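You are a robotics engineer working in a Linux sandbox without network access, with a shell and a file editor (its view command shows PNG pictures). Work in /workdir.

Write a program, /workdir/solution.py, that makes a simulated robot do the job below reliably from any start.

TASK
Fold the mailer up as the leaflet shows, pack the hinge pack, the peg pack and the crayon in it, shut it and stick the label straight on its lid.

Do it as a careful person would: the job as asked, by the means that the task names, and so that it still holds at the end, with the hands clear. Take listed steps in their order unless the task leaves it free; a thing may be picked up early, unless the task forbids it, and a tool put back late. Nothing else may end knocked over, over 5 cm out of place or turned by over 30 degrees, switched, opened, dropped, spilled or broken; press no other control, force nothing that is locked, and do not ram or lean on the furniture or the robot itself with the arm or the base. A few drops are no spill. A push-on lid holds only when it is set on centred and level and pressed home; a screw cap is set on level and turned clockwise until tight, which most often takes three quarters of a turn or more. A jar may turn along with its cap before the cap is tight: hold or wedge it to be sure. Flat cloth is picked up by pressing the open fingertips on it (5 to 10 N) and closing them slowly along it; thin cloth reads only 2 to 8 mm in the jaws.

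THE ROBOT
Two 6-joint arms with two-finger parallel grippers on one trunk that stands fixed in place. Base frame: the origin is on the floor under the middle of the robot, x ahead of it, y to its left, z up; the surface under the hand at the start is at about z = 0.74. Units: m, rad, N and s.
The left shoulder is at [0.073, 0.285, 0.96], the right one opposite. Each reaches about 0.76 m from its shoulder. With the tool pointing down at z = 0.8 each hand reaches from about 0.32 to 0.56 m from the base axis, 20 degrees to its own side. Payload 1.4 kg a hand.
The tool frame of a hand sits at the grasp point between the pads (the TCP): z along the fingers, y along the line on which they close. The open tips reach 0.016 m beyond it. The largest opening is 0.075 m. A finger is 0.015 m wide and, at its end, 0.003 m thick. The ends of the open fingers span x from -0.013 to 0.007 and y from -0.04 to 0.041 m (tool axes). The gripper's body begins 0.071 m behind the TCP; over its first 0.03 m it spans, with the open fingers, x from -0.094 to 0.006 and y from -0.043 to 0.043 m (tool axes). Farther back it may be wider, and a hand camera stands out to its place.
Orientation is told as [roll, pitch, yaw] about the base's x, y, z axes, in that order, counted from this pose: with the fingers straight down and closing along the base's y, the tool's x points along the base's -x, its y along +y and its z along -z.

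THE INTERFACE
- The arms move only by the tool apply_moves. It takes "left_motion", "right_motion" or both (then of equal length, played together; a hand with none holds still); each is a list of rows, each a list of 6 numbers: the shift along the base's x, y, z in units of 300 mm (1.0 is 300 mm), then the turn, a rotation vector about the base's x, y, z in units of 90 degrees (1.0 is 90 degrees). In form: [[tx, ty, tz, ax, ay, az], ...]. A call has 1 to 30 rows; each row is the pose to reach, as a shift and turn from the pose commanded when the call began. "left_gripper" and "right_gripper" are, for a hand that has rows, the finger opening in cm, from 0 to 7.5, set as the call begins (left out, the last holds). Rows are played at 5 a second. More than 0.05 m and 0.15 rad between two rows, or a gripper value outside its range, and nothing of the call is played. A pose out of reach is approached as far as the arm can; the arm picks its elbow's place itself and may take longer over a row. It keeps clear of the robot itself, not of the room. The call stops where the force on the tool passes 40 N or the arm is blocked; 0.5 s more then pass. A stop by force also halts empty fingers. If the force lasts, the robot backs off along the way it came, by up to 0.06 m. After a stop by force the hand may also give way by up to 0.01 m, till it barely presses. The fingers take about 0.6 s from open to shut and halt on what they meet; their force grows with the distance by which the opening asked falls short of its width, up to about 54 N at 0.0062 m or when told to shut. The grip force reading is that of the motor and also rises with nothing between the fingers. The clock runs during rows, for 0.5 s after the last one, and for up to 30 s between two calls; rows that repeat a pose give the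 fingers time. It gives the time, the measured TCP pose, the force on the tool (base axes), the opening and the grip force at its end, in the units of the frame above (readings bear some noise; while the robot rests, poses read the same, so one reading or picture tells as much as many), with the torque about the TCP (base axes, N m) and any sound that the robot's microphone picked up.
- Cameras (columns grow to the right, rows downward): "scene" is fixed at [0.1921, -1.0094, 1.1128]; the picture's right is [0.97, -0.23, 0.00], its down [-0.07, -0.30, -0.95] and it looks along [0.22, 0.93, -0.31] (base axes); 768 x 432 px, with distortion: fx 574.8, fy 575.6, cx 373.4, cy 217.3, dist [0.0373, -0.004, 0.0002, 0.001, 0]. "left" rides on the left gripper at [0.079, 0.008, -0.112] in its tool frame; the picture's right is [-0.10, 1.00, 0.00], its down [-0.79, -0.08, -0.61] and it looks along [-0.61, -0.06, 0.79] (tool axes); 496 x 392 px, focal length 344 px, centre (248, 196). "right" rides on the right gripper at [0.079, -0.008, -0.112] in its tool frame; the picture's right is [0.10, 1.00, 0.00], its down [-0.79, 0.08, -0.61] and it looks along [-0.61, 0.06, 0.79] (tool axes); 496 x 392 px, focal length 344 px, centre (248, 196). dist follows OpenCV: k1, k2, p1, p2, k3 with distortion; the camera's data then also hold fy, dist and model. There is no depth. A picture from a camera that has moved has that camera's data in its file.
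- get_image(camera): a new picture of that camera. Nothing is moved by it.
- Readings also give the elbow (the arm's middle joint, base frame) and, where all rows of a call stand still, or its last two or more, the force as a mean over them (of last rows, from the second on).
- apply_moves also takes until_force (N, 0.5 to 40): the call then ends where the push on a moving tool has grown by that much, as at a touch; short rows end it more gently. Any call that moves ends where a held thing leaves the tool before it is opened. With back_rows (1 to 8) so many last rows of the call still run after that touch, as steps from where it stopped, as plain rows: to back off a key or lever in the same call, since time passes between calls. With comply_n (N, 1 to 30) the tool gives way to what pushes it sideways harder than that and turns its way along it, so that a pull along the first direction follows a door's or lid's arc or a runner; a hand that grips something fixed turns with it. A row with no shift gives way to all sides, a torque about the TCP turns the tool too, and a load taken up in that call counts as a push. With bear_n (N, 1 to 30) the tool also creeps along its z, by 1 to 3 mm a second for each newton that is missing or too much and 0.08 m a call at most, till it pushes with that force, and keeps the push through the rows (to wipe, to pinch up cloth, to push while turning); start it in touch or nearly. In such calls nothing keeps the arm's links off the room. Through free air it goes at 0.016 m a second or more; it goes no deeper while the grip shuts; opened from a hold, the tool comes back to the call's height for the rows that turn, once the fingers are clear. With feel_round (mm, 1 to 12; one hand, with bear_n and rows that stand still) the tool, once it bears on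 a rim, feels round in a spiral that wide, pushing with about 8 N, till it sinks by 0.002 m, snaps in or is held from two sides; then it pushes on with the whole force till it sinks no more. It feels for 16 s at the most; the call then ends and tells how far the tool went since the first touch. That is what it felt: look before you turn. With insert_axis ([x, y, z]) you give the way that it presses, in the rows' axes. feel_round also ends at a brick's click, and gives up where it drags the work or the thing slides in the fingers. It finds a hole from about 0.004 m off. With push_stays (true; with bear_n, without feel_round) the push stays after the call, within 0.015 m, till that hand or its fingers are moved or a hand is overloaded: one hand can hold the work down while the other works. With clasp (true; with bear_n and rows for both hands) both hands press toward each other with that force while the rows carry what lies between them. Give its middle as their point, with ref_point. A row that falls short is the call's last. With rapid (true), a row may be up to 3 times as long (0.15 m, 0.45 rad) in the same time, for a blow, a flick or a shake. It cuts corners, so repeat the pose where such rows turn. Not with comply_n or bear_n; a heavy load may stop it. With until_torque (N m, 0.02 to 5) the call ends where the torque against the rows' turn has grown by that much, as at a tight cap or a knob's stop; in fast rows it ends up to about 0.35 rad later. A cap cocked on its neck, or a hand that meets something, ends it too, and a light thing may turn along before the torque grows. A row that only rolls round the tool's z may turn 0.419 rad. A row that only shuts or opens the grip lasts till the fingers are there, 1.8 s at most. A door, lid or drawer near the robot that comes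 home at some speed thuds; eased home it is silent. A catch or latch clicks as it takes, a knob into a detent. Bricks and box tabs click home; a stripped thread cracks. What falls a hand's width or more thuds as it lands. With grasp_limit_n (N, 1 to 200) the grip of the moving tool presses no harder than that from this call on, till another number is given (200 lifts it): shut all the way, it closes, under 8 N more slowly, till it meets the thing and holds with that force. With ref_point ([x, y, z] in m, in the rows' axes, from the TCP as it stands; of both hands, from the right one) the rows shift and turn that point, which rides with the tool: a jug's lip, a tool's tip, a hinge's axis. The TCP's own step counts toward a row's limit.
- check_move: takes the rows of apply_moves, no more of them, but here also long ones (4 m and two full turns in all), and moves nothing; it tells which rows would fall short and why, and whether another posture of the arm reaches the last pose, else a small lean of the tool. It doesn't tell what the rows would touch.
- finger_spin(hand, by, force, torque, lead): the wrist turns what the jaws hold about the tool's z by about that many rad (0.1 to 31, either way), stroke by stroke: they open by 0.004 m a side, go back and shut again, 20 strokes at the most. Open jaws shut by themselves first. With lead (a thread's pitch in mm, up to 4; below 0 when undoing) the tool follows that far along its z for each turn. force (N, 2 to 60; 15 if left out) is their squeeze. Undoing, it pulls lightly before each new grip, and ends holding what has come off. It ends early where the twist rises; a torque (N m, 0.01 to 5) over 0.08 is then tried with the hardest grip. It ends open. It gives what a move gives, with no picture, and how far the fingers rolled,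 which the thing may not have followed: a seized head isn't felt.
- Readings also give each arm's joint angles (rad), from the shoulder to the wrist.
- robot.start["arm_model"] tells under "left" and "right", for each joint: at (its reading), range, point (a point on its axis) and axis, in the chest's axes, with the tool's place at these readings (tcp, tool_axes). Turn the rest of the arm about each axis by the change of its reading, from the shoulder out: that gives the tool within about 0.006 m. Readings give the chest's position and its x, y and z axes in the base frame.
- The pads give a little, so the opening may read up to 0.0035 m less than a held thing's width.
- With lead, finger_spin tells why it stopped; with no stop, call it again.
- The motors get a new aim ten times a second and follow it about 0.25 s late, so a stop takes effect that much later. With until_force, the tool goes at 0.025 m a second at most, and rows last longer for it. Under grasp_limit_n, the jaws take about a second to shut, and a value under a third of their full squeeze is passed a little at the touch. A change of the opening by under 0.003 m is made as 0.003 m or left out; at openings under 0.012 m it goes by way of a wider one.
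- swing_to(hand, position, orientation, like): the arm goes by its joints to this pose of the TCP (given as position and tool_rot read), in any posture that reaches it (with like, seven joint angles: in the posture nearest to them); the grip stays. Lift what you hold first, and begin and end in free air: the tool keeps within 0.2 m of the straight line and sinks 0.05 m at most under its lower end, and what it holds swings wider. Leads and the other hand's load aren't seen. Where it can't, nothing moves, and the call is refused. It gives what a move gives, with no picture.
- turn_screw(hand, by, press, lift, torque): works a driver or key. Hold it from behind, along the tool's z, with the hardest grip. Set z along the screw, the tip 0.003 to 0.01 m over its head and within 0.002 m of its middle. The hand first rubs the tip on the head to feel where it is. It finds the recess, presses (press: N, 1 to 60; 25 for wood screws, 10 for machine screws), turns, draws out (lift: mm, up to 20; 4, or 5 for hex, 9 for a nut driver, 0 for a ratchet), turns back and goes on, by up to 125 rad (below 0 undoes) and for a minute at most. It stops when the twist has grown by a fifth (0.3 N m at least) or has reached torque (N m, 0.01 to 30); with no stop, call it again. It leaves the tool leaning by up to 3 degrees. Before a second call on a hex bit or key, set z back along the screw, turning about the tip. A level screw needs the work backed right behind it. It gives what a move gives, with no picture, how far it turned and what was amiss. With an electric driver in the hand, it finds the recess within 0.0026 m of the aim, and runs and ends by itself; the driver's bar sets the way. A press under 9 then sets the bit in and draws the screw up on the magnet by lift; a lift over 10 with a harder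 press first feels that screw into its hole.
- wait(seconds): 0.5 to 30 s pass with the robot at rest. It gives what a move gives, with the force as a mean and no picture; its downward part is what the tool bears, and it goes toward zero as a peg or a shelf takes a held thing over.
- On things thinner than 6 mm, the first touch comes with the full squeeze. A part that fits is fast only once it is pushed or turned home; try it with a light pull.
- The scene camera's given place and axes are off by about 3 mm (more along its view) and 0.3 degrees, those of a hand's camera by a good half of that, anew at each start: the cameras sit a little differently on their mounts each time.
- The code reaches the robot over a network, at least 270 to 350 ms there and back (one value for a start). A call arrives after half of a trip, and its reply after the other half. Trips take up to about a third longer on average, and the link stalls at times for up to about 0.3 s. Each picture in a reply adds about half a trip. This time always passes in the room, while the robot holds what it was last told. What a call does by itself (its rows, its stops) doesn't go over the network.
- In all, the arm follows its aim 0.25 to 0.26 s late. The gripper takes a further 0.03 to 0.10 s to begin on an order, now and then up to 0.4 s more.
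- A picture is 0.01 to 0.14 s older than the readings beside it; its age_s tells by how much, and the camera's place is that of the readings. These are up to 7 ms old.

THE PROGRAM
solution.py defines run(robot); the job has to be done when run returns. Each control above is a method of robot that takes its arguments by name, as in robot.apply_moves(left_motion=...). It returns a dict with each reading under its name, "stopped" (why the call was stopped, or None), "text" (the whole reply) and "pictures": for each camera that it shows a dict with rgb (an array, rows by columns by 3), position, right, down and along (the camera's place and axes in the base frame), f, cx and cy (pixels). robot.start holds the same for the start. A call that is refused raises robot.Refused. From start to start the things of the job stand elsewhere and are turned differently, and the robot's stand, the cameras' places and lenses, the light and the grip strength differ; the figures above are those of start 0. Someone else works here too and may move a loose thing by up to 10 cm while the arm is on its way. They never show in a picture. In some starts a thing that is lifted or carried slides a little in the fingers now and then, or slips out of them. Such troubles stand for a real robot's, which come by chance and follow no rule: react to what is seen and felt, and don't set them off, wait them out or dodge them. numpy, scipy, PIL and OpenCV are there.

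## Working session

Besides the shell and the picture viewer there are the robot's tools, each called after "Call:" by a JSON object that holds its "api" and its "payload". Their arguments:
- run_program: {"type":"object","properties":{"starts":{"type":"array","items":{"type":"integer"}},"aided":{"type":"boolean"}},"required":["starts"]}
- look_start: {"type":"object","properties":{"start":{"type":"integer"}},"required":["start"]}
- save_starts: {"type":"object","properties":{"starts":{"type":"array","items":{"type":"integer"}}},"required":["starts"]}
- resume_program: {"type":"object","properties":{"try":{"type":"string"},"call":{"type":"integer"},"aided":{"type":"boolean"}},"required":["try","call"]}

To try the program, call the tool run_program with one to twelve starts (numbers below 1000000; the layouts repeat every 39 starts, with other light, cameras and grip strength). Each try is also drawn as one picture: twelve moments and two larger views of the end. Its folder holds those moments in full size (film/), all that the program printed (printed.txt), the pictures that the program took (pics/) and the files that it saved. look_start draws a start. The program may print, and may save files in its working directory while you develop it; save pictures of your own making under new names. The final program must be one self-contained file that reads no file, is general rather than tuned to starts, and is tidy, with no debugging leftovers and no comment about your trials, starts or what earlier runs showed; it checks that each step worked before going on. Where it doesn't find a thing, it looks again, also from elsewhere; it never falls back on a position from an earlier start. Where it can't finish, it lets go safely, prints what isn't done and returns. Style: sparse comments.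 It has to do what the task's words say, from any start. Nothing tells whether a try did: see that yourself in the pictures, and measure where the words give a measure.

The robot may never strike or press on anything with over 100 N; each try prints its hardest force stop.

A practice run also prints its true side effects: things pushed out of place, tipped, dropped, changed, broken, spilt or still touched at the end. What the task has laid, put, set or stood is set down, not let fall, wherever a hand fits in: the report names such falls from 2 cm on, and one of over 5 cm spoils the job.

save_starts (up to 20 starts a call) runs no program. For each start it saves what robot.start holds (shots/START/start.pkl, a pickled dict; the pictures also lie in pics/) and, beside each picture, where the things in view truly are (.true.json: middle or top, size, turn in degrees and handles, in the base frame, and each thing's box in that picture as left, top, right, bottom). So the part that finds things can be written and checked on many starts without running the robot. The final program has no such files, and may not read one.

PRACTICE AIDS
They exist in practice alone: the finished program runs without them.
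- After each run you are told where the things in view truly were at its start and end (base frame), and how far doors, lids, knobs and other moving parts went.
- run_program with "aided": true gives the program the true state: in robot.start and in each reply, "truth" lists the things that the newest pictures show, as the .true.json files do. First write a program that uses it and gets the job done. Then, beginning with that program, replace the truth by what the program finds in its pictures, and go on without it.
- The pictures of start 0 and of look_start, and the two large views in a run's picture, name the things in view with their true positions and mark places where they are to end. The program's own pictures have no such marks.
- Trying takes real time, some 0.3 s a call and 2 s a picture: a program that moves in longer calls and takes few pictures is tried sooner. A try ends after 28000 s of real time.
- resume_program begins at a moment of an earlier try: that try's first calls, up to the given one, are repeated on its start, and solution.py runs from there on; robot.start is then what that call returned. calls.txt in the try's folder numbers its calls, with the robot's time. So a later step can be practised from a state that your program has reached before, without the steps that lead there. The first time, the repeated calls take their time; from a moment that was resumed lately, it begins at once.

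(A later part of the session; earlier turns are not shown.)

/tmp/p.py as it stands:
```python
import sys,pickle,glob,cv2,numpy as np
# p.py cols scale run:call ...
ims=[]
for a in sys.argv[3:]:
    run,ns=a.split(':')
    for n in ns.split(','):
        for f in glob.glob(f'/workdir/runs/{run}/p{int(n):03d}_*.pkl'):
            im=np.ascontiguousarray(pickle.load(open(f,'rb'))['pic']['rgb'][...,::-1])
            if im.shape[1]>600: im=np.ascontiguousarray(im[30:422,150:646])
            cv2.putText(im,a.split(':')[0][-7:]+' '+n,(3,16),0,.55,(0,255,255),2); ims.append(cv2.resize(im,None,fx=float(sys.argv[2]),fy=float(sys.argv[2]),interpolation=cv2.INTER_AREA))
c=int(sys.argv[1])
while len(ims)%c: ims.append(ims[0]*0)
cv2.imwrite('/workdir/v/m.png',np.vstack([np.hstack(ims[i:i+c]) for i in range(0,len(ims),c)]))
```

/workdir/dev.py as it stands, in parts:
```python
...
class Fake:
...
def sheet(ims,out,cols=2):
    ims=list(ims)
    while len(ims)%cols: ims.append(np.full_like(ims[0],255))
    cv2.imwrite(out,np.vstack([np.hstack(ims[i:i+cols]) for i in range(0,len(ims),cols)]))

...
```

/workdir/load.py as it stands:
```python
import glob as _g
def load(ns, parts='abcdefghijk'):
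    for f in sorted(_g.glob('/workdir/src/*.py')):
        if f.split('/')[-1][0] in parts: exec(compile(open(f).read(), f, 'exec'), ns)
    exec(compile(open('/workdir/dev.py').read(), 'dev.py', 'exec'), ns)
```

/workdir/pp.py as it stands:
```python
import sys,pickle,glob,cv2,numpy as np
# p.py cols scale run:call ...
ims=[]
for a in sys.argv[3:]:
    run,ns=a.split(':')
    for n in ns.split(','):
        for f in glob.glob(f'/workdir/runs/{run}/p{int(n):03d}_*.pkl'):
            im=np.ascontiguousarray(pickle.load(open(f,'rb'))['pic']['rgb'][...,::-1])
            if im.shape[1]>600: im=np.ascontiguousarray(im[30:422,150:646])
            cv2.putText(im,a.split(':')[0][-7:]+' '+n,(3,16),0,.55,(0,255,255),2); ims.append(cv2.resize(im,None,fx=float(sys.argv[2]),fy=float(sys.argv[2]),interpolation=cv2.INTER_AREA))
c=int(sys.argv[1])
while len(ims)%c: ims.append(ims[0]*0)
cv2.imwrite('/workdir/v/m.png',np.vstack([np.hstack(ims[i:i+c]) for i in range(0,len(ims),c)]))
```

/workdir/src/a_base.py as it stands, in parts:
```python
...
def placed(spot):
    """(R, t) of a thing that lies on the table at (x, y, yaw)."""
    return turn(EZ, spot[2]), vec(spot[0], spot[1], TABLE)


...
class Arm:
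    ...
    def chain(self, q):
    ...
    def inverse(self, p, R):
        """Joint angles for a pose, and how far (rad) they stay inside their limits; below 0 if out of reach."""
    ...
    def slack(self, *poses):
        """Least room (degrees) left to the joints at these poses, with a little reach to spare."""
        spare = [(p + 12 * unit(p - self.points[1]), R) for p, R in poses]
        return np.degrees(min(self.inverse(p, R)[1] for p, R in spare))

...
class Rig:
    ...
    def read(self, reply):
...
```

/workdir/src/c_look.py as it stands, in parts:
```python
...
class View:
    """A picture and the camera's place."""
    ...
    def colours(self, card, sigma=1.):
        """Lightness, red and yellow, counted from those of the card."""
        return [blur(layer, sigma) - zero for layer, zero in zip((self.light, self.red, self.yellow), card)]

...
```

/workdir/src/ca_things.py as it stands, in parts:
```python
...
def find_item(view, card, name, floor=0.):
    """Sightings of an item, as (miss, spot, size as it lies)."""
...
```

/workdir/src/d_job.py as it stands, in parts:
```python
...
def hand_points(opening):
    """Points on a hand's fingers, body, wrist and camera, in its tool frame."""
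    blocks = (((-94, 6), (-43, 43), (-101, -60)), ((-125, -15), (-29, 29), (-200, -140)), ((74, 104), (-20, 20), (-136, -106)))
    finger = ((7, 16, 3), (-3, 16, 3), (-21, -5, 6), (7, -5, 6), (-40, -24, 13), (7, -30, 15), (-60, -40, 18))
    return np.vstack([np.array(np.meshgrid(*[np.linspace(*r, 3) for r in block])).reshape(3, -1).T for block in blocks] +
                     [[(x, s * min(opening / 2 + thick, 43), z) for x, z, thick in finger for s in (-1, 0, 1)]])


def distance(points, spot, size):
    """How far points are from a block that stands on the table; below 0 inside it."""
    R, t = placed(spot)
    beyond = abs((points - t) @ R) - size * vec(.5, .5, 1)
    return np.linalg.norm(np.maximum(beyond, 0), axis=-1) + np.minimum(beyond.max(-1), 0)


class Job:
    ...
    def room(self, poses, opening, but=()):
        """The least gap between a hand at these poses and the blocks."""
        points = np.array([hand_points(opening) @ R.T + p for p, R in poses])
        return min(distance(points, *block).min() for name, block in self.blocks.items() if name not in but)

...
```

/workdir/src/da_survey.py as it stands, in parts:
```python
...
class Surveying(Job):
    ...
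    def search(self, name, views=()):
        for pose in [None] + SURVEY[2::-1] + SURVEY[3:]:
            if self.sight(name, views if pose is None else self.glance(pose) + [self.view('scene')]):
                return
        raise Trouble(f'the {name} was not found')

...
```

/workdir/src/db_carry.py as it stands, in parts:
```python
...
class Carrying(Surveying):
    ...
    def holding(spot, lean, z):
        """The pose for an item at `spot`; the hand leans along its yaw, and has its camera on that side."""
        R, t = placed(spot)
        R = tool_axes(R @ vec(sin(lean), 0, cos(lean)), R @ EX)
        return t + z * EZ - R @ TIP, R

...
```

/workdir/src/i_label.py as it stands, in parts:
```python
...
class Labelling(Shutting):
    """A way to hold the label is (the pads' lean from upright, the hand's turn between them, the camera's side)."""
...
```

```bash
cd /workdir; grep -n -B6 -A3 'OUT OF' runs/064_start15/log.txt | cut -c1-190 | head -70
```

```text
426-   grasp crayon 8 1 [ 217.5 -443.9   74. ] 29
427-   choice (0, 90) 6
428-325 aside t864 L(-326,-106,171) d(1,2,1) F(-0,0,0) g0  M399,-6,-91 F=89 B?=89
429-326 over t870 R(441,-179,93) d(-0,-0,3) F(-1,-0,0) g75  M399,-6,-91 F=89 B?=89
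430-327 img right M399,-6,-91 F=89 B?=89
431-   SIGHT crayon [ 9.2 -4.2  0. ] [80. 19. 19.]
432:328 near t872 R(442,-180,83) d(-4,-1,41) F(0,-1,0) g45  right OUT OF REACH: row 1 (row M399,-6,-91 F=89 B?=89
433:330 down t875 R(444,-180,40) d(-2,-1,36) F(-1,-1,1) g45  right OUT OF REACH: row 4 (row M399,-6,-91 F=89 B?=89
434-332 open t878 R(444,-181,88) d(-0,-1,-2) F(0,-0,-2) g45  M399,-6,-91 F=89 B?=89
435-   grasp crayon 8 1 [ 218.2 -442.7   77. ] 29
436-   choice (0, 90) 6
437-333 over t880 R(441,-177,91) d(1,1,1) F(-0,0,0) g75  M399,-6,-91 F=89 B?=89
438-334 img right M399,-6,-91 F=89 B?=89
439-   SIGHT crayon [ 9.4 -4.   0. ] [80. 19. 19.]
440:335 near t882 R(442,-177,78) d(-4,2,36) F(0,0,1) g45  right OUT OF REACH: row 2 (row M399,-6,-91 F=89 B?=89
441:337 down t885 R(443,-180,28) d(-3,-1,24) F(0,-0,-0) g45  right OUT OF REACH: row 4 (row M399,-6,-91 F=89 B?=89
442-339 open t888 R(442,-181,89) d(-0,-1,-1) F(-0,-1,-2) g45  M399,-6,-91 F=89 B?=89
443-   grasp crayon 8 1 [ 218.3 -442.5   77. ] 29
444-   choice (0, 90) 6
445-340 over t890 R(440,-177,92) d(1,1,2) F(0,1,1) g75  M399,-6,-91 F=89 B?=89
446-341 img right M399,-6,-91 F=89 B?=89
447-   SIGHT crayon [ 9.7 -4.   0. ] [80. 19. 19.]
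448:342 near t892 R(441,-177,79) d(-4,2,37) F(0,-0,0) g45  right OUT OF REACH: row 2 (row M399,-6,-91 F=89 B?=89
449-344 down t896 R(445,-180,5) d(-0,-1,1) F(2,-0,1) g45  M399,-6,-91 F=89 B?=89
450-345 grip t899 R(445,-181,4) d(-0,-2,-0) F(1,1,-0) g18  M399,-6,-91 F=89 B?=89
451-346 lift t900 R(445,-180,29) d(-1,-1,-1) F(0,-0,-2) g18  M399,-6,-91 F=89 B?=89
--
460-   grasp crayon 10 1 [ 223.5 -432.4   85. ] 29
461-   choice (0, 90) 10
462-355 aside t915 L(-328,-103,169) d(-0,3,-1) F(-0,2,0) g0  M399,-6,-91 F=89 B=89
463-356 over t921 R(427,-174,92) d(-1,1,2) F(-1,-1,-0) g75  M399,-6,-91 F=89 B?=89
464-357 img right M399,-6,-91 F=89 B?=89
465-   SIGHT crayon [ 9.2 -3.7  3. ] [80. 19. 19.]
466:358 near t923 R(431,-174,67) d(-5,3,25) F(0,1,0) g45  right OUT OF REACH: row 3 (row M399,-6,-91 F=89 B?=89
467-360 down t926 R(437,-176,6) d(1,1,2) F(-0,-0,1) g45  M399,-6,-91 F=89 B?=89
468-361 grip t929 R(436,-177,5) d(0,0,1) F(-0,1,1) g18  M399,-6,-91 F=89 B?=89
469-362 lift t930 R(435,-179,30) d(-1,-2,-0) F(1,-0,-1) g18  M399,-6,-91 F=89 B?=89
```

```bash
cd /workdir; cat > /tmp/rec.py <<'E'
import pickle,sys
def recs(run):
    f=open(f'/workdir/runs/{run}/rec.pkl','rb')
    while True:
        try: yield pickle.load(f)
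        except EOFError: return
E
python - <<'E'
exec(open('/tmp/rec.py').read())
import glob
for run in sorted(glob.glob('/workdir/runs/06*')):
    try:
      for d in recs(run.split('/')[-1]):
        for k,v in d['r'].items():
            if 'out of reach' in k: print(run[-11:],d['n'],d['tag'],k[:20],str(v)[:260],[round(x,2) for x in d['r'][k.split()[0]+'_joint angles']])
    except Exception as e: print(run,e)
E
sed -n '/== box/,$p' runs/064_start3/log.txt | grep -E 'grasp|SIGHT|grip' | cut -c1-150; python -c "
import pickle;S=pickle.load(open('/workdir/shots/0/start.pkl','rb'));print(S['arm_model']['right']['range'])"
```

```text
064_start10 61 drag right hand out of re row 26 (row 26: the arm would meet the robot's body; short by 0.005 m and 0.017 rad) [0.34, 0.4, 0.0, 2.38, 0.1, 1.43, 0.34]
064_start15 328 near right hand out of re row 1 (row 1: the arm would meet the robot's body; short by 0.005 m and 0.052 rad) [-0.88, 0.0, 0.0, 2.42, 0.72, 1.6, 0.94]
064_start15 330 down right hand out of re row 4 (row 4: the arm would meet the robot's body; short by 0.01 m and 0.052 rad) [-0.71, 0.03, 0.0, 2.6, 0.41, 1.82, 1.06]
064_start15 335 near right hand out of re row 2 (row 2: the arm would meet the robot's body; short by 0.014 m and 0.122 rad) [-0.84, -0.01, 0.0, 2.45, 0.67, 1.64, 0.94]
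064_start15 337 down right hand out of re row 4 (row 4: the arm would meet the robot's body; short by 0.01 m and 0.052 rad) [-0.64, 0.06, 0.0, 2.66, 0.31, 1.9, 1.1]
064_start15 342 near right hand out of re row 2 (row 2: the arm would meet the robot's body; short by 0.014 m and 0.122 rad) [-0.83, -0.01, 0.0, 2.44, 0.69, 1.64, 0.94]
064_start15 358 near right hand out of re row 3 (row 3: the arm would meet the robot's body; short by 0.014 m and 0.122 rad) [-0.69, -0.05, 0.0, 2.54, 0.56, 1.75, 0.95]
   grasp hinge pack 10 -1 [456.  367.8 190. ] 29
   SIGHT hinge pack [1.8 0.7 0. ] [75. 45. 20.]
281 grip t771 L(-370,54,6) d(1,-0,2) F(-0,-0,1) g44  M401,2,-89 F=89 B=89
   SIGHT hinge pack [2.6 5.8 1. ] [75. 45. 20.]
   grasp peg pack 10 -1 [519.7 292.7 199. ] 29
   SIGHT peg pack [ 1.9 -0.9  0. ] [55. 35. 18.]
296 grip t802 L(-294,114,5) d(-0,1,1) F(0,-0,-0) g34  M399,3,-90 F?=89 B=89
   SIGHT peg pack [ 1.8 -3.  -2. ] [55. 35. 18.]
   grasp crayon 10 1 [ 422.9 -430.5  235. ] 29
   SIGHT crayon [-1.5 -0.1  0. ] [80. 19. 19.]
311 grip t837 R(433,28,6) d(1,2,2) F(-0,1,2) g0  M400,3,-90 F?=89 B?=89
   grasp crayon 9 1 [ 426.8 -430.9  237. ] 29
   SIGHT crayon [-0.7  2.  -2. ] [80. 19. 19.]
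   grasp crayon -5 1 [ 436.6 -360.8  233. ] 29
   grasp crayon 1 1 [ 436.6 -360.8   53. ] -15
[[-2.58309, 3.01942], [-1.53589, 2.05949], [0.0, 0.0], [0.03491, 3.05433], [-1.53589, 1.53589], [0.03491, 3.10669], [-2.05949, 2.05949]]
```

```bash
cd /workdir; cat > /tmp/oor.py <<'E'
exec(open('/workdir/vis.py').read()); exec(open('/tmp/rec.py').read())
import glob
for run in sorted(glob.glob('/workdir/runs/0[3-9]*')):
    name=run.split('/')[-1]
    if not os.path.exists(run+'/rec.pkl'): continue
    S=pickle.load(open(f'/workdir/shots/0/start.pkl','rb'))
    try:
      for d in recs(name):
        for k,v in d['r'].items():
            if 'out of reach' in k and 'body' in str(v):
                h=k.split()[0]; a=Arm(S['arm_model'][h],vec(0,0,960)); q=np.array(d['r'][h+'_joint angles'])[JOINTS]
                p,R,pts,ax=a.chain(q); H=hand_points(40)@R.T+p
                qa=a.inverse(*d['aim'][h])[0]; pa,Ra,ptsa,_=a.chain(qa); Ha=hand_points(40)@Ra.T+pa
                print(name,d['n'],d['tag'],'q',q,'tcp',p,'wrist',pts[3],pts[4],'minx',H[H[:,0].argmin()],'| aim',pa,'q',qa,'minx',Ha[Ha[:,0].argmin()], 'plat',distance(Ha,vec(0,0,0),vec(326,900,118)).min().round())
    except Exception as e: print(name,e)
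print(a.points)
E
python /tmp/oor.py
```

```text
055_start22 61 drag q [0.7 0.5 2.2 0.1 1.5 0.8] tcp [321.1 -43.3 763.9] wrist [ 308.3 -110.1  997.5] [357.7 -72.3 941.3] minx [189.  -85.5 866.3] | aim [ 234.  -108.   735.4] q [0.7 0.5 2.4 0.2 1.5 0.7] minx [ 123.9 -140.4  864. ] plat -24.0
064_start10 61 drag q [0.3 0.4 2.4 0.1 1.4 0.3] tcp [ 319.2 -168.9  755.9] wrist [ 311.7 -211.8  995.2] [ 365.9 -192.8  933.9] minx [ 189.9 -178.7  869.5] | aim [ 270.3 -157.8  746.2] q [0.4 0.4 2.5 0.1 1.4 0.4] minx [ 155.6 -204.9  865.9] plat -6.0
064_start15 328 near q [-0.9  0.   2.4  0.7  1.6  0.9] tcp [ 211.9 -435.7  839. ] wrist [ 204.8 -475.2 1080.3] [ 230.  -505.7 1006.3] minx [ 148.7 -515.2  902. ] | aim [ 219.5 -436.8  797. ] q [-0.5 -0.   2.7  0.3  2.1  1.2] minx [ 165.6 -478.9  895. ] plat 16.0
064_start15 330 down q [-0.7  0.   2.6  0.4  1.8  1.1] tcp [ 210.7 -433.7  793.1] wrist [ 211.7 -430.4 1038.7] [ 246.7 -460.5  968.6] minx [ 155.2 -498.5  876.8] | aim [ 219.8 -437.1  759. ] q [-0.5  0.2  2.7  0.1  2.1  1.2] minx [ 166.  -479.2  857. ] plat 13.0
064_start15 335 near q [-0.8 -0.   2.4  0.7  1.6  0.9] tcp [ 213.9 -434.4  832.9] wrist [ 208.7 -464.6 1075.9] [ 236.7 -495.6 1003.1] minx [ 154.9 -513.6  900.3] | aim [ 219.6 -436.6  797. ] q [-0.5 -0.   2.7  0.3  2.1  1.2] minx [ 165.7 -478.7  895. ] plat 16.0
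064_start15 337 down q [-0.6  0.1  2.7  0.3  1.9  1.1] tcp [ 210.8 -432.   780.4] wrist [ 213.5 -414.5 1025.3] [ 251.8 -443.1  956.3] minx [ 158.5 -491.3  870.1] | aim [ 219.6 -436.7  759. ] q [-0.5  0.2  2.7  0.1  2.1  1.2] minx [ 165.8 -478.8  857. ] plat 13.0
064_start15 342 near q [-0.8 -0.   2.4  0.7  1.6  0.9] tcp [ 213.6 -433.6  834.2] wrist [ 209.7 -464.6 1077.2] [ 237.4 -495.2 1004.1] minx [ 155.  -513.1  901.7] | aim [ 219.9 -436.6  797. ] q [-0.5 -0.   2.7  0.3  2.1  1.2] minx [ 166.1 -478.7  895. ] plat 16.0
064_start15 358 near q [-0.7 -0.1  2.5  0.6  1.8  0.9] tcp [ 217.7 -423.1  820.6] wrist [ 216.8 -429.2 1066. ] [ 252.4 -458.5  995.9] minx [ 170.9 -499.8  899.4] | aim [ 222.9 -428.2  797. ] q [-0.5 -0.1  2.7  0.3  2.   1.2] minx [ 173.7 -475.7  895. ] plat 19.0
[[  60.  -300.   919.1]
 [  79.8 -297.2  960. ]
 [  92.4 -295.4 1223.7]
 [ 340.7 -260.7 1195.6]
 [ 380.1 -255.2 1121.7]
 [ 341.  -260.4 1086.3]]
```

```bash
cd /workdir; cat > /tmp/g3.py <<'E'
exec(open('/workdir/vis.py').read())
ck=pickle.load(open('/workdir/runs/064_start3/ck_box.pkl','rb'))
class F(Fake):
    def __init__(z): Fake.__init__(z,3); z.start=dict(z.start,**ck['start'])
j=Labelling(F()); j.__dict__.update(ck['job'])
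for k,v in j.blocks.items(): print(k,v)
j.blocks['crayon']=(vec(436.6,-360.8,53),SIZES['crayon'])
del j.blocks['hinge pack'],j.blocks['peg pack']
for half in(0,180):
  for off in(-25,0,25):
    spot=j.blocks['crayon'][0]+vec(0,0,half); spot=spot+placed(spot)[0]@EX*off
    row=[]
    for lean in(-30,-15,0,15,29,42,55):
        poses=[j.holding(spot,lean,z) for z in(4,40,85)]
        row.append(f"{j.rig.arm['right'].slack(*poses):.0f}/{j.room(poses,43,['crayon']):.0f}")
    print(half,off,row)
E
python /tmp/g3.py; python pp.py 2 1 064_start3:308,314
```

```text
platform (array([0., 0., 0.]), array([326., 900., 118.]))
hinge pack (array([456. , 367.8,  10. ]), array([75., 45., 20.]))
peg pack (array([519.7, 292.7,  19. ]), array([55., 35., 18.]))
crayon (array([ 422.9, -430.5,   55. ]), array([80., 19., 19.]))
label (array([ 512.2, -365.7,  352. ]), array([90., 60., 75.]))
feeder (array([ 549.8, -371. ,  352. ]), array([120., 120.,  75.]))
box (array([404. ,   1.6, -89.5]), array([200., 112.,  62.]))
lid (array([481. ,   2.3, -89.5]), array([275.,  50., 275.]))
0 -25 ['23/20', '17/20', '10/14', '3/1', '-6/-6', '-16/-17', '-27/-22']
0 0 ['18/7', '13/2', '6/-4', '-1/-10', '-9/-14', '-18/-18', '-29/-18']
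0 25 ['14/-5', '9/-10', '3/-16', '-4/-17', '-12/-13', '-21/-17', '-35/-14']
180 -25 ['-2/-15', '17/-17', '31/-11', '43/-12', '53/-15', '49/-13', '35/-8']
180 0 ['5/-18', '21/-17', '33/-16', '43/-14', '52/-8', '48/-2', '34/5']
180 25 ['11/-15', '24/-12', '35/-15', '44/-2', '48/4', '43/15', '33/21']
```

View /workdir/v/m.png

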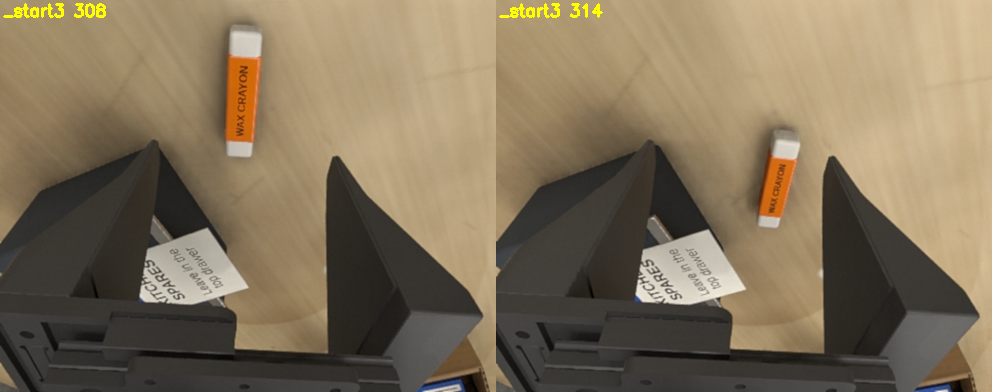

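```bash
cd /workdir; sed -n '/== survey/,$p' runs/064_start1/log.txt | cut -c1-150 | grep -vE 'choice' | head -40; ls runs/064_start1/p*.pkl | tail -22 | xargs -n1 basename | tr '\n' ' '
```

```text
== survey at call 26, real 216s
   grasp hinge pack 10 -1 [358.8 245.3 210. ] 0
27 aside t67 R(278,-33,169) d(-0,-0,-1) F(0,2,0) g0  M302,-48,-85 
28 over t70 L(-285,77,92) d(2,-0,2) F(-0,-0,0) g75  M302,-48,-85 
29 img left M302,-48,-85 
   SIGHT hinge pack [ 3.1 -3.1  0. ] [75. 45. 20.]
30 near t72 L(-284,86,44) d(0,1,2) F(0,0,0) g71  M302,-48,-85 
31 down t74 L(-285,85,6) d(0,1,2) F(0,0,-0) g71  M302,-48,-85 
32 grip t77 L(-285,84,4) d(0,0,0) F(0,-0,-0) g44  M302,-48,-85 
33 lift t78 L(-286,81,26) d(-1,-3,-4) F(-1,1,-1) g44  M302,-48,-85 
34 carry t81 L(-386,188,44) d(0,1,-1) F(-0,-0,-1) g44  M302,-48,-85 
35 lower t83 L(-386,188,4) d(0,1,2) F(-0,2,1) g44  M302,-48,-85 
36 release t85 L(-385,185,96) d(0,-2,-4) F(-0,1,-0) g65  M302,-48,-85 
   grasp peg pack 10 -1 [467.4 229.8  69. ] 0
37 over t91 L(-271,193,92) d(-0,0,2) F(0,-1,-0) g75  M302,-48,-85 
38 img left M302,-48,-85 
39 glance t96 L(-372,2,230) d(-1,2,-0) F(-0,-0,-1) g0 R(267,-51,228) d(-0,1,-2) F(1,0,-1) g0  M302,-48,-85 
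40 img left M302,-48,-85 
41 img right M302,-48,-85 
42 img scene M302,-48,-85 
   grasp peg pack 10 -1 [463.7 230.8  71. ] 0
43 over t104 L(-272,190,94) d(-1,1,4) F(-1,-0,0) g75  M302,-48,-85 
44 img left M302,-48,-85 
45 glance t109 L(-372,1,229) d(-1,1,-1) F(0,0,0) g0 R(266,-51,229) d(-0,1,-1) F(0,-1,-1) g0  M302,-48,-85 
46 img left M302,-48,-85 
47 img right M302,-48,-85 
48 img scene M302,-48,-85 
   grasp peg pack 10 -1 [463.6 230.8  71. ] 0
49 over t117 L(-272,190,94) d(-1,1,4) F(-0,1,-0) g75  M302,-48,-85 
50 img left M302,-48,-85 
51 glance t122 L(-372,3,230) d(-1,2,0) F(0,1,0) g0 R(266,-51,229) d(-0,1,-1) F(0,-0,-0) g0  M302,-48,-85 
52 img left M302,-48,-85 
53 img right M302,-48,-85 
54 img scene M302,-48,-85 
   grasp peg pack 10 -1 [463.6 230.8  71. ] 0
55 over t130 L(-273,190,94) d(-1,1,4) F(-1,-1,0) g75  M302,-48,-85 
56 img left M302,-48,-85 
57 glance t136 L(-372,2,231) d(-1,2,1) F(0,-0,1) g0 R(266,-51,229) d(-1,1,-1) F(1,1,1) g0  M302,-48,-85 
58 img left M302,-48,-85 
59 img right M302,-48,-85 
p041_right.pkl p042_scene.pkl p044_left.pkl p046_left.pkl p047_right.pkl p048_scene.pkl p050_left.pkl p052_left.pkl p053_right.pkl p054_scene.pkl p056_left.pkl p058_left.pkl p059_right.pkl p060_scene.pkl p062_left.pkl p064_left.pkl p065_right.pkl p066_scene.pkl p068_left.pkl p070_left.pkl p071_right.pkl p072_scene.pkl 
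```

```bash
cd /workdir; cat > /tmp/gl.py <<'E'
exec(open('/workdir/vis.py').read())
ck=pickle.load(open('/workdir/runs/064_start1/ck_survey.pkl','rb')); card=ck['job']['card']
ims=[]
for n in(38,40):
    d=pickle.load(open(f'/workdir/runs/064_start1/p{n:03d}_left.pkl','rb')); v=View(d['pic'],'left')
    light,red,yellow=v.colours(card['left'],.8)
    f=lambda a,lo,hi:cv2.cvtColor((np.clip((a-lo)/(hi-lo),0,1)*255).astype(np.uint8),cv2.COLOR_GRAY2BGR)
    ims+=[v.rgb[...,::-1].copy(),f(red,-.6,.1),f(((red<-.27)&(yellow>-.45))*1.+((red<-.42)&(yellow>-.3)),0,2)]
    print([(round(m,1),s,z) for m,s,z in find_item(v,card['left'],'peg pack')])
sheet([cv2.resize(i,None,fx=.7,fy=.7) for i in ims],'v/m.png',3)
E
python /tmp/gl.py
```

```text
[(np.float64(3.0), array([460.1, 238.3,  75. ]), array([55., 35., 18.])), (np.float64(4.8), array([462.7, 242.9,  87. ]), array([55., 18., 35.])), (np.float64(4.2), array([465.4, 249.4, 103. ]), array([35., 18., 55.]))]
[(np.float64(5.8), array([451.7, 233.1,  86. ]), array([55., 35., 18.])), (np.float64(6.0), array([443.9, 235.9,  77. ]), array([55., 18., 35.])), (np.float64(8.7), array([435.3, 238.8,  88. ]), array([35., 18., 55.])), (np.float64(9.5), array([478.6, 224.3,  89. ]), array([55., 35., 18.])), (np.float64(10.0), array([470.1, 227.5,  69. ]), array([55., 18., 35.])), (np.float64(12.4), array([460.6, 230.6,  89. ]), array([35., 18., 55.]))]
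```

View /workdir/v/m.png

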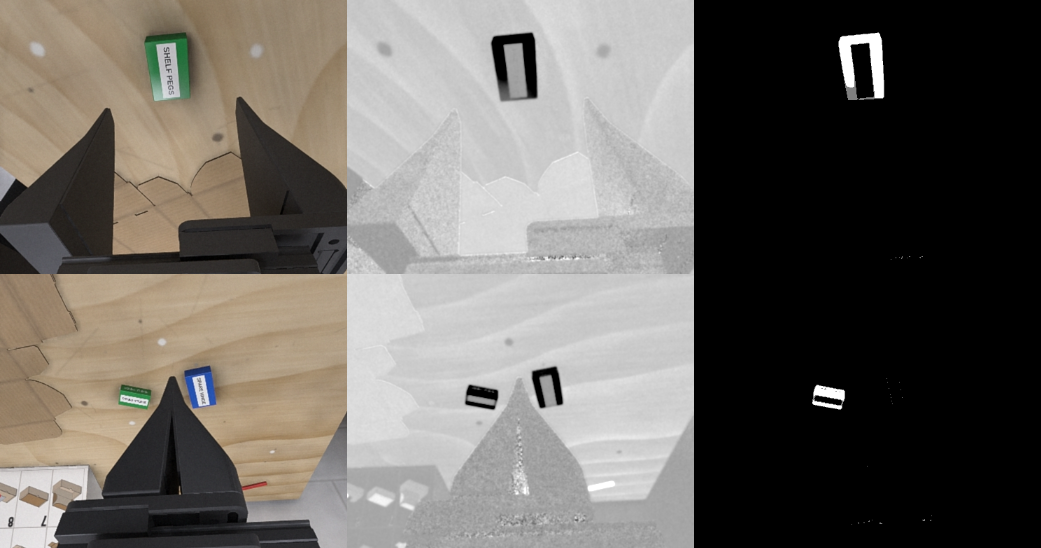

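```bash
cd /workdir; sed -n '/== A/,/== B/p' runs/064_start17/log.txt | grep -vE 'img|choice' | cut -c1-170 | sed -n '22,75p'
```

```text
   MEASURE beL 83 true 86 
   way (1, array([94.9, 78. ,  0. ]), array([1., 0., 0.]), 0.4)
90 over t271 R(120,76,84) d(1,-2,1) F(0,2,0) g69  M396,10,-91 
91 land t273 R(118,78,5) d(-1,0,2) F(1,-0,-0) g69  M396,10,-91 
92 level t276 R(118,75,1) d(-39,66,61) F(2,-3,22) g69  M396,10,-91 
   level -1.0 27.057918284097408
93 squeeze t282 R(117,74,0) d(-40,65,60) F(-0,-0,23) g58  M396,8,-92 
94 roll t286 R(104,77,17) d(-9,35,79) F(-3,-0,22) g50  M396,8,-92 
95 off t290 R(129,78,46) d(-0,-0,-2) F(-1,2,-1) g69  M396,8,-92 
96 look t293 L(-192,-69,169) d(3,1,-1) F(0,1,-0) g0 R(194,-69,170) d(-1,1,-0) F(-1,0,-0) g0  M396,8,-92 
   LOOK err [0.  0.5 0.7] moved [ 0.  -1.8  0. ] score 1.43 
100 over t298 L(-22,10,83) d(-0,0,3) F(-0,-1,0) g0  M396,8,-92 
101 hold t301 L(-25,6,-2) d(53,49,77) F(-2,-0,27) g0  M396,8,-92 
102 over t303 R(134,78,62) d(-2,-0,3) F(-0,-2,0) g40  M396,8,-92 
103 land t305 R(134,79,12) d(-1,1,3) F(-0,0,-0) g40  M396,8,-92 
104 fold t311 L(-25,6,-2) d(49,45,76) F(-2,1,26) g0 R(38,74,14) d(-0,1,1) F(1,-1,-0) g40  M396,8,-92 
   reached [-37.6  -3.7  10.1] 164.95704346257625
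105 off t313 L(-25,6,-2) d(52,46,76) F(-2,1,25) g0 R(86,79,67) d(-1,1,-4) F(-1,2,0) g40  M396,8,-92 
106 off t315 L(-25,6,76) d(-0,-0,-1) F(-0,0,-0) g0  M396,8,-92 
107 look t318 L(-192,-69,170) d(3,1,-0) F(0,1,0) g0 R(193,-70,169) d(-2,0,-1) F(-0,0,0) g0  M396,8,-92 
   LOOK err [0.  0.2 0.7] moved [ 0.  -0.3  0. ] score 1.42 
   MEASURE beR -1 true 0 
   way (1, array([94.9, 78. ,  0. ]), array([1., 0., 0.]), 0.4)
111 over t325 R(120,75,84) d(1,-3,1) F(2,-3,0) g69  M396,8,-92 
112 land t327 R(119,78,5) d(-0,0,3) F(1,-2,1) g69  M396,8,-92 
113 level t330 R(118,74,1) d(-39,66,61) F(3,-2,23) g69  M396,8,-92 
   level -1.0 33.90487646031561
114 level t332 R(121,73,-0) d(-37,66,61) F(-0,-2,24) g69  M396,8,-92 
   level -2.278919747165401 7.46478930361415
115 squeeze t337 R(121,74,0) d(-37,67,61) F(0,-2,23) g65  M396,6,-92 
116 roll t342 R(106,76,17) d(-13,36,75) F(-3,-1,22) g50  M396,5,-92 
117 off t346 R(128,78,46) d(-2,-0,-2) F(-1,3,-1) g69  M396,5,-92 
118 look t349 L(-193,-70,169) d(2,0,-1) F(-0,1,-0) g0 R(194,-70,169) d(-1,0,-1) F(-0,-1,-0) g0  M396,5,-92 
   LOOK err [0.  0.8 0.7] moved [ 0.  -2.4  0. ] score 1.44 
122 over t354 L(-21,11,85) d(1,1,5) F(1,3,-0) g0  M396,5,-92 
123 hold t357 L(-25,5,-3) d(53,48,77) F(-2,1,26) g0  M396,5,-92 
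124 over t359 R(135,78,61) d(-1,0,2) F(1,-2,1) g40  M396,5,-92 
125 land t361 R(134,78,12) d(-1,0,3) F(0,-1,0) g40  M396,5,-92 
126 fold t367 L(-24,6,-2) d(49,44,77) F(-2,0,26) g0 R(38,73,16) d(-0,-1,3) F(1,-1,-0) g40  M396,5,-92 
   reached [-37.7  -4.9  11.5] 163.02487190810982
127 off t369 L(-25,4,-2) d(53,45,77) F(-3,1,27) g0 R(86,79,68) d(-2,1,-4) F(-1,1,-1) g40  M396,5,-92 
128 off t371 L(-23,3,76) d(2,-2,-1) F(-1,-2,-1) g0  M396,5,-92 
129 look t374 L(-193,-68,168) d(2,2,-2) F(0,1,0) g0 R(193,-69,168) d(-2,1,-2) F(0,1,1) g0  M396,5,-92 
   LOOK err [-0.6 -0.2  0.7] moved [-0.6 -1.   0. ] score 1.41 
   MEASURE beR -1 true 0 
   way (1, array([94.9, 78. ,  0. ]), array([1., 0., 0.]), 0.4)
133 over t381 R(121,76,83) d(2,-2,0) F(1,-3,-0) g69  M396,5,-92 
134 land t383 R(119,78,5) d(-1,0,3) F(0,-0,0) g69  M396,5,-92 
135 level t386 R(119,74,1) d(-37,66,60) F(0,-2,23) g69  M396,5,-92 
   level -1.0 19.26771616210199
136 squeeze t392 R(119,74,1) d(-37,66,60) F(1,-1,23) g67  M396,4,-92 
137 roll t397 R(104,77,17) d(-14,36,74) F(-4,-0,21) g50  M396,4,-92 
138 off t400 R(129,78,45) d(0,-0,-3) F(-2,2,0) g69  M396,4,-92 
139 look t404 L(-194,-69,169) d(1,1,-1) F(-0,0,0) g0 R(194,-70,170) d(-1,0,-0) F(-0,-0,0) g0  M396,4,-92 
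```

```bash
cd /workdir; cat > /tmp/th.py <<'E'
import re,glob,sys
for f in sorted(sum([glob.glob(f'/workdir/runs/{p}*/log.txt') for p in sys.argv[1:]],[])):
    L=open(f).read().split('\n'); 
    for i,l in enumerate(L):
        if ' squeeze ' in l:
            way=[x for x in L[:i] if x.startswith('   way (')][-1]; lev=[x for x in L[:i] if x.startswith('   level')][-1].split()
            g=lambda s:re.search(r'([LR])\((.*?)\) d.*F\((.*?)\) g(\d+)',s).groups()
            a,b=g(l),g(L[i+1]); off=L[i+2].split('M',1)[-1].split(' ',1)[-1]
            err=[x for x in L[:i] if 'LOOK err' in x or 'BLANK' in x][-1]
            print(f.split('/')[-2][2:],a[0],way.split(',')[-1][:-1],f'lev{float(lev[1]):.1f} c{float(lev[2]):.0f}',a[1],'g'+a[3],'|',b[1],'g'+b[3],'F',b[2],'|',L[i+1].split('M',1)[-1].split(' ',1)[-1],'|',off)
E
python /tmp/th.py 064 063 | cut -c1-150
```

```text
4_start10 L  0.4 lev-2.2 c14 -123,71,-4 g61 | -112,74,13 g50 F 1,0,20 | beL=5 | beL=5
4_start10 L  0.4 lev-2.3 c6 -123,71,-3 g64 | -113,72,12 g49 F 2,0,20 | beL=42 | beL=18
4_start10 R  0.25 lev-0.8 c21 116,75,1 g56 | 111,77,17 g49 F -1,1,22 | beR=41 | beR=17
4_start10 R  0.1 lev-1.6 c11 49,-86,-1 g65 | 45,-75,18 g57 F -1,2,26 | F=13 | F=13
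4_start13 L  0.1 lev-2.2 c9 -120,77,-1 g55 | -113,77,14 g51 F -1,-0,19 | beL=39 | beL=16
4_start13 L  0.1 lev-1.6 c39 119,77,-2 g63 | 111,74,13 g51 F 0,2,20 | beR=10 | beR=10
4_start13 L  0.1 lev-2.4 c7 -46,-87,-1 g65 | -45,-80,16 g58 F 2,0,25 | B=32 F=35 | B=32 F=13
4_start14 L  0.1 lev-1.0 c7 -117,77,2 g56 | -111,77,17 g50 F 1,0,21 | beL=39 | beL=16
4_start14 L  0.25 lev-1.0 c7 117,77,1 g67 | 108,74,15 g49 F -3,-0,22 | beR=14 | beR=14
4_start14 L  0.1 lev-1.7 c29 -50,-87,-0 g68 | -45,-76,20 g63 F 3,0,27 | F=38 B=40 | F=15 B=40
4_start15 L  0.1 lev-2.1 c4 -119,76,-4 g58 | -112,77,11 g49 F 0,1,19 | beL=37 | beL=14
4_start15 L  0.25 lev-1.0 c20 118,76,-4 g64 | 112,72,12 g50 F 0,1,18 | beR=41 | beR=18
4_start15 L  0.1 lev-1.4 c22 -45,-86,-2 g67 | -45,-75,13 g58 F 1,1,23 | F=13 B=29 | F=13 B=29
4_start17 L  0.4 lev-1.0 c24 -118,74,-1 g58 | -113,76,15 g49 F 1,1,20 | beL=17 | beL=17
4_start17 R  0.4 lev-1.0 c27 117,74,0 g58 | 104,77,17 g50 F -3,-0,22 |  | 
4_start17 R  0.4 lev-2.3 c7 121,74,0 g65 | 106,76,17 g50 F -3,-1,22 |  | 
4_start17 R  0.4 lev-1.0 c19 119,74,1 g67 | 104,77,17 g50 F -4,-0,21 |  | 
4_start17 R  0.4 lev-1.0 c18 117,74,1 g54 | 110,76,17 g48 F -1,0,22 | beR=42 | beR=18
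4_start17 R  0.1 lev-12.4 c42 48,-84,-9 g66 | 47,-80,9 g62 F -2,-1,30 | F=39 | F=15
4_start2 L  0.4 lev-1.0 c28 -119,73,2 g61 | -110,76,19 g48 F 2,-0,22 | beL=13 | beL=13
4_start2 R  0.4 lev-1.0 c19 118,73,1 g58 | 107,77,20 g54 F -2,0,22 | beR=47 | beR=20
4_start2 R  0.1 lev-1.0 c26 50,-86,-1 g66 | 46,-77,19 g60 F -2,2,28 | F=38 | F=15
4_start3 L  0.4 lev-1.0 c18 -119,75,0 g61 | -105,77,16 g49 F 2,1,21 |  | 
4_start3 L  0.4 lev-1.0 c28 -119,74,0 g56 | -108,77,17 g52 F 1,-1,21 | beL=46 | beL=20
4_start3 R  0.4 lev-1.0 c28 117,74,4 g61 | 103,77,21 g49 F -2,1,23 |  | 
4_start3 R  0.25 lev-1.0 c18 51,-87,1 g67 | 47,-76,22 g61 F -2,2,30 | F=39 | F=16
4_start5 L  0.1 lev-1.0 c16 -117,76,-2 g61 | -112,78,14 g51 F 1,1,18 | beL=40 | beL=17
4_start5 L  0.1 lev-2.0 c24 119,76,-3 g62 | 113,73,13 g51 F 0,0,17 | beR=40 | beR=17
4_start5 R  0.1 lev-1.0 c25 49,-84,-0 g66 | 46,-75,19 g62 F -2,1,30 | B=30 F=38 | B=30 F=15
```

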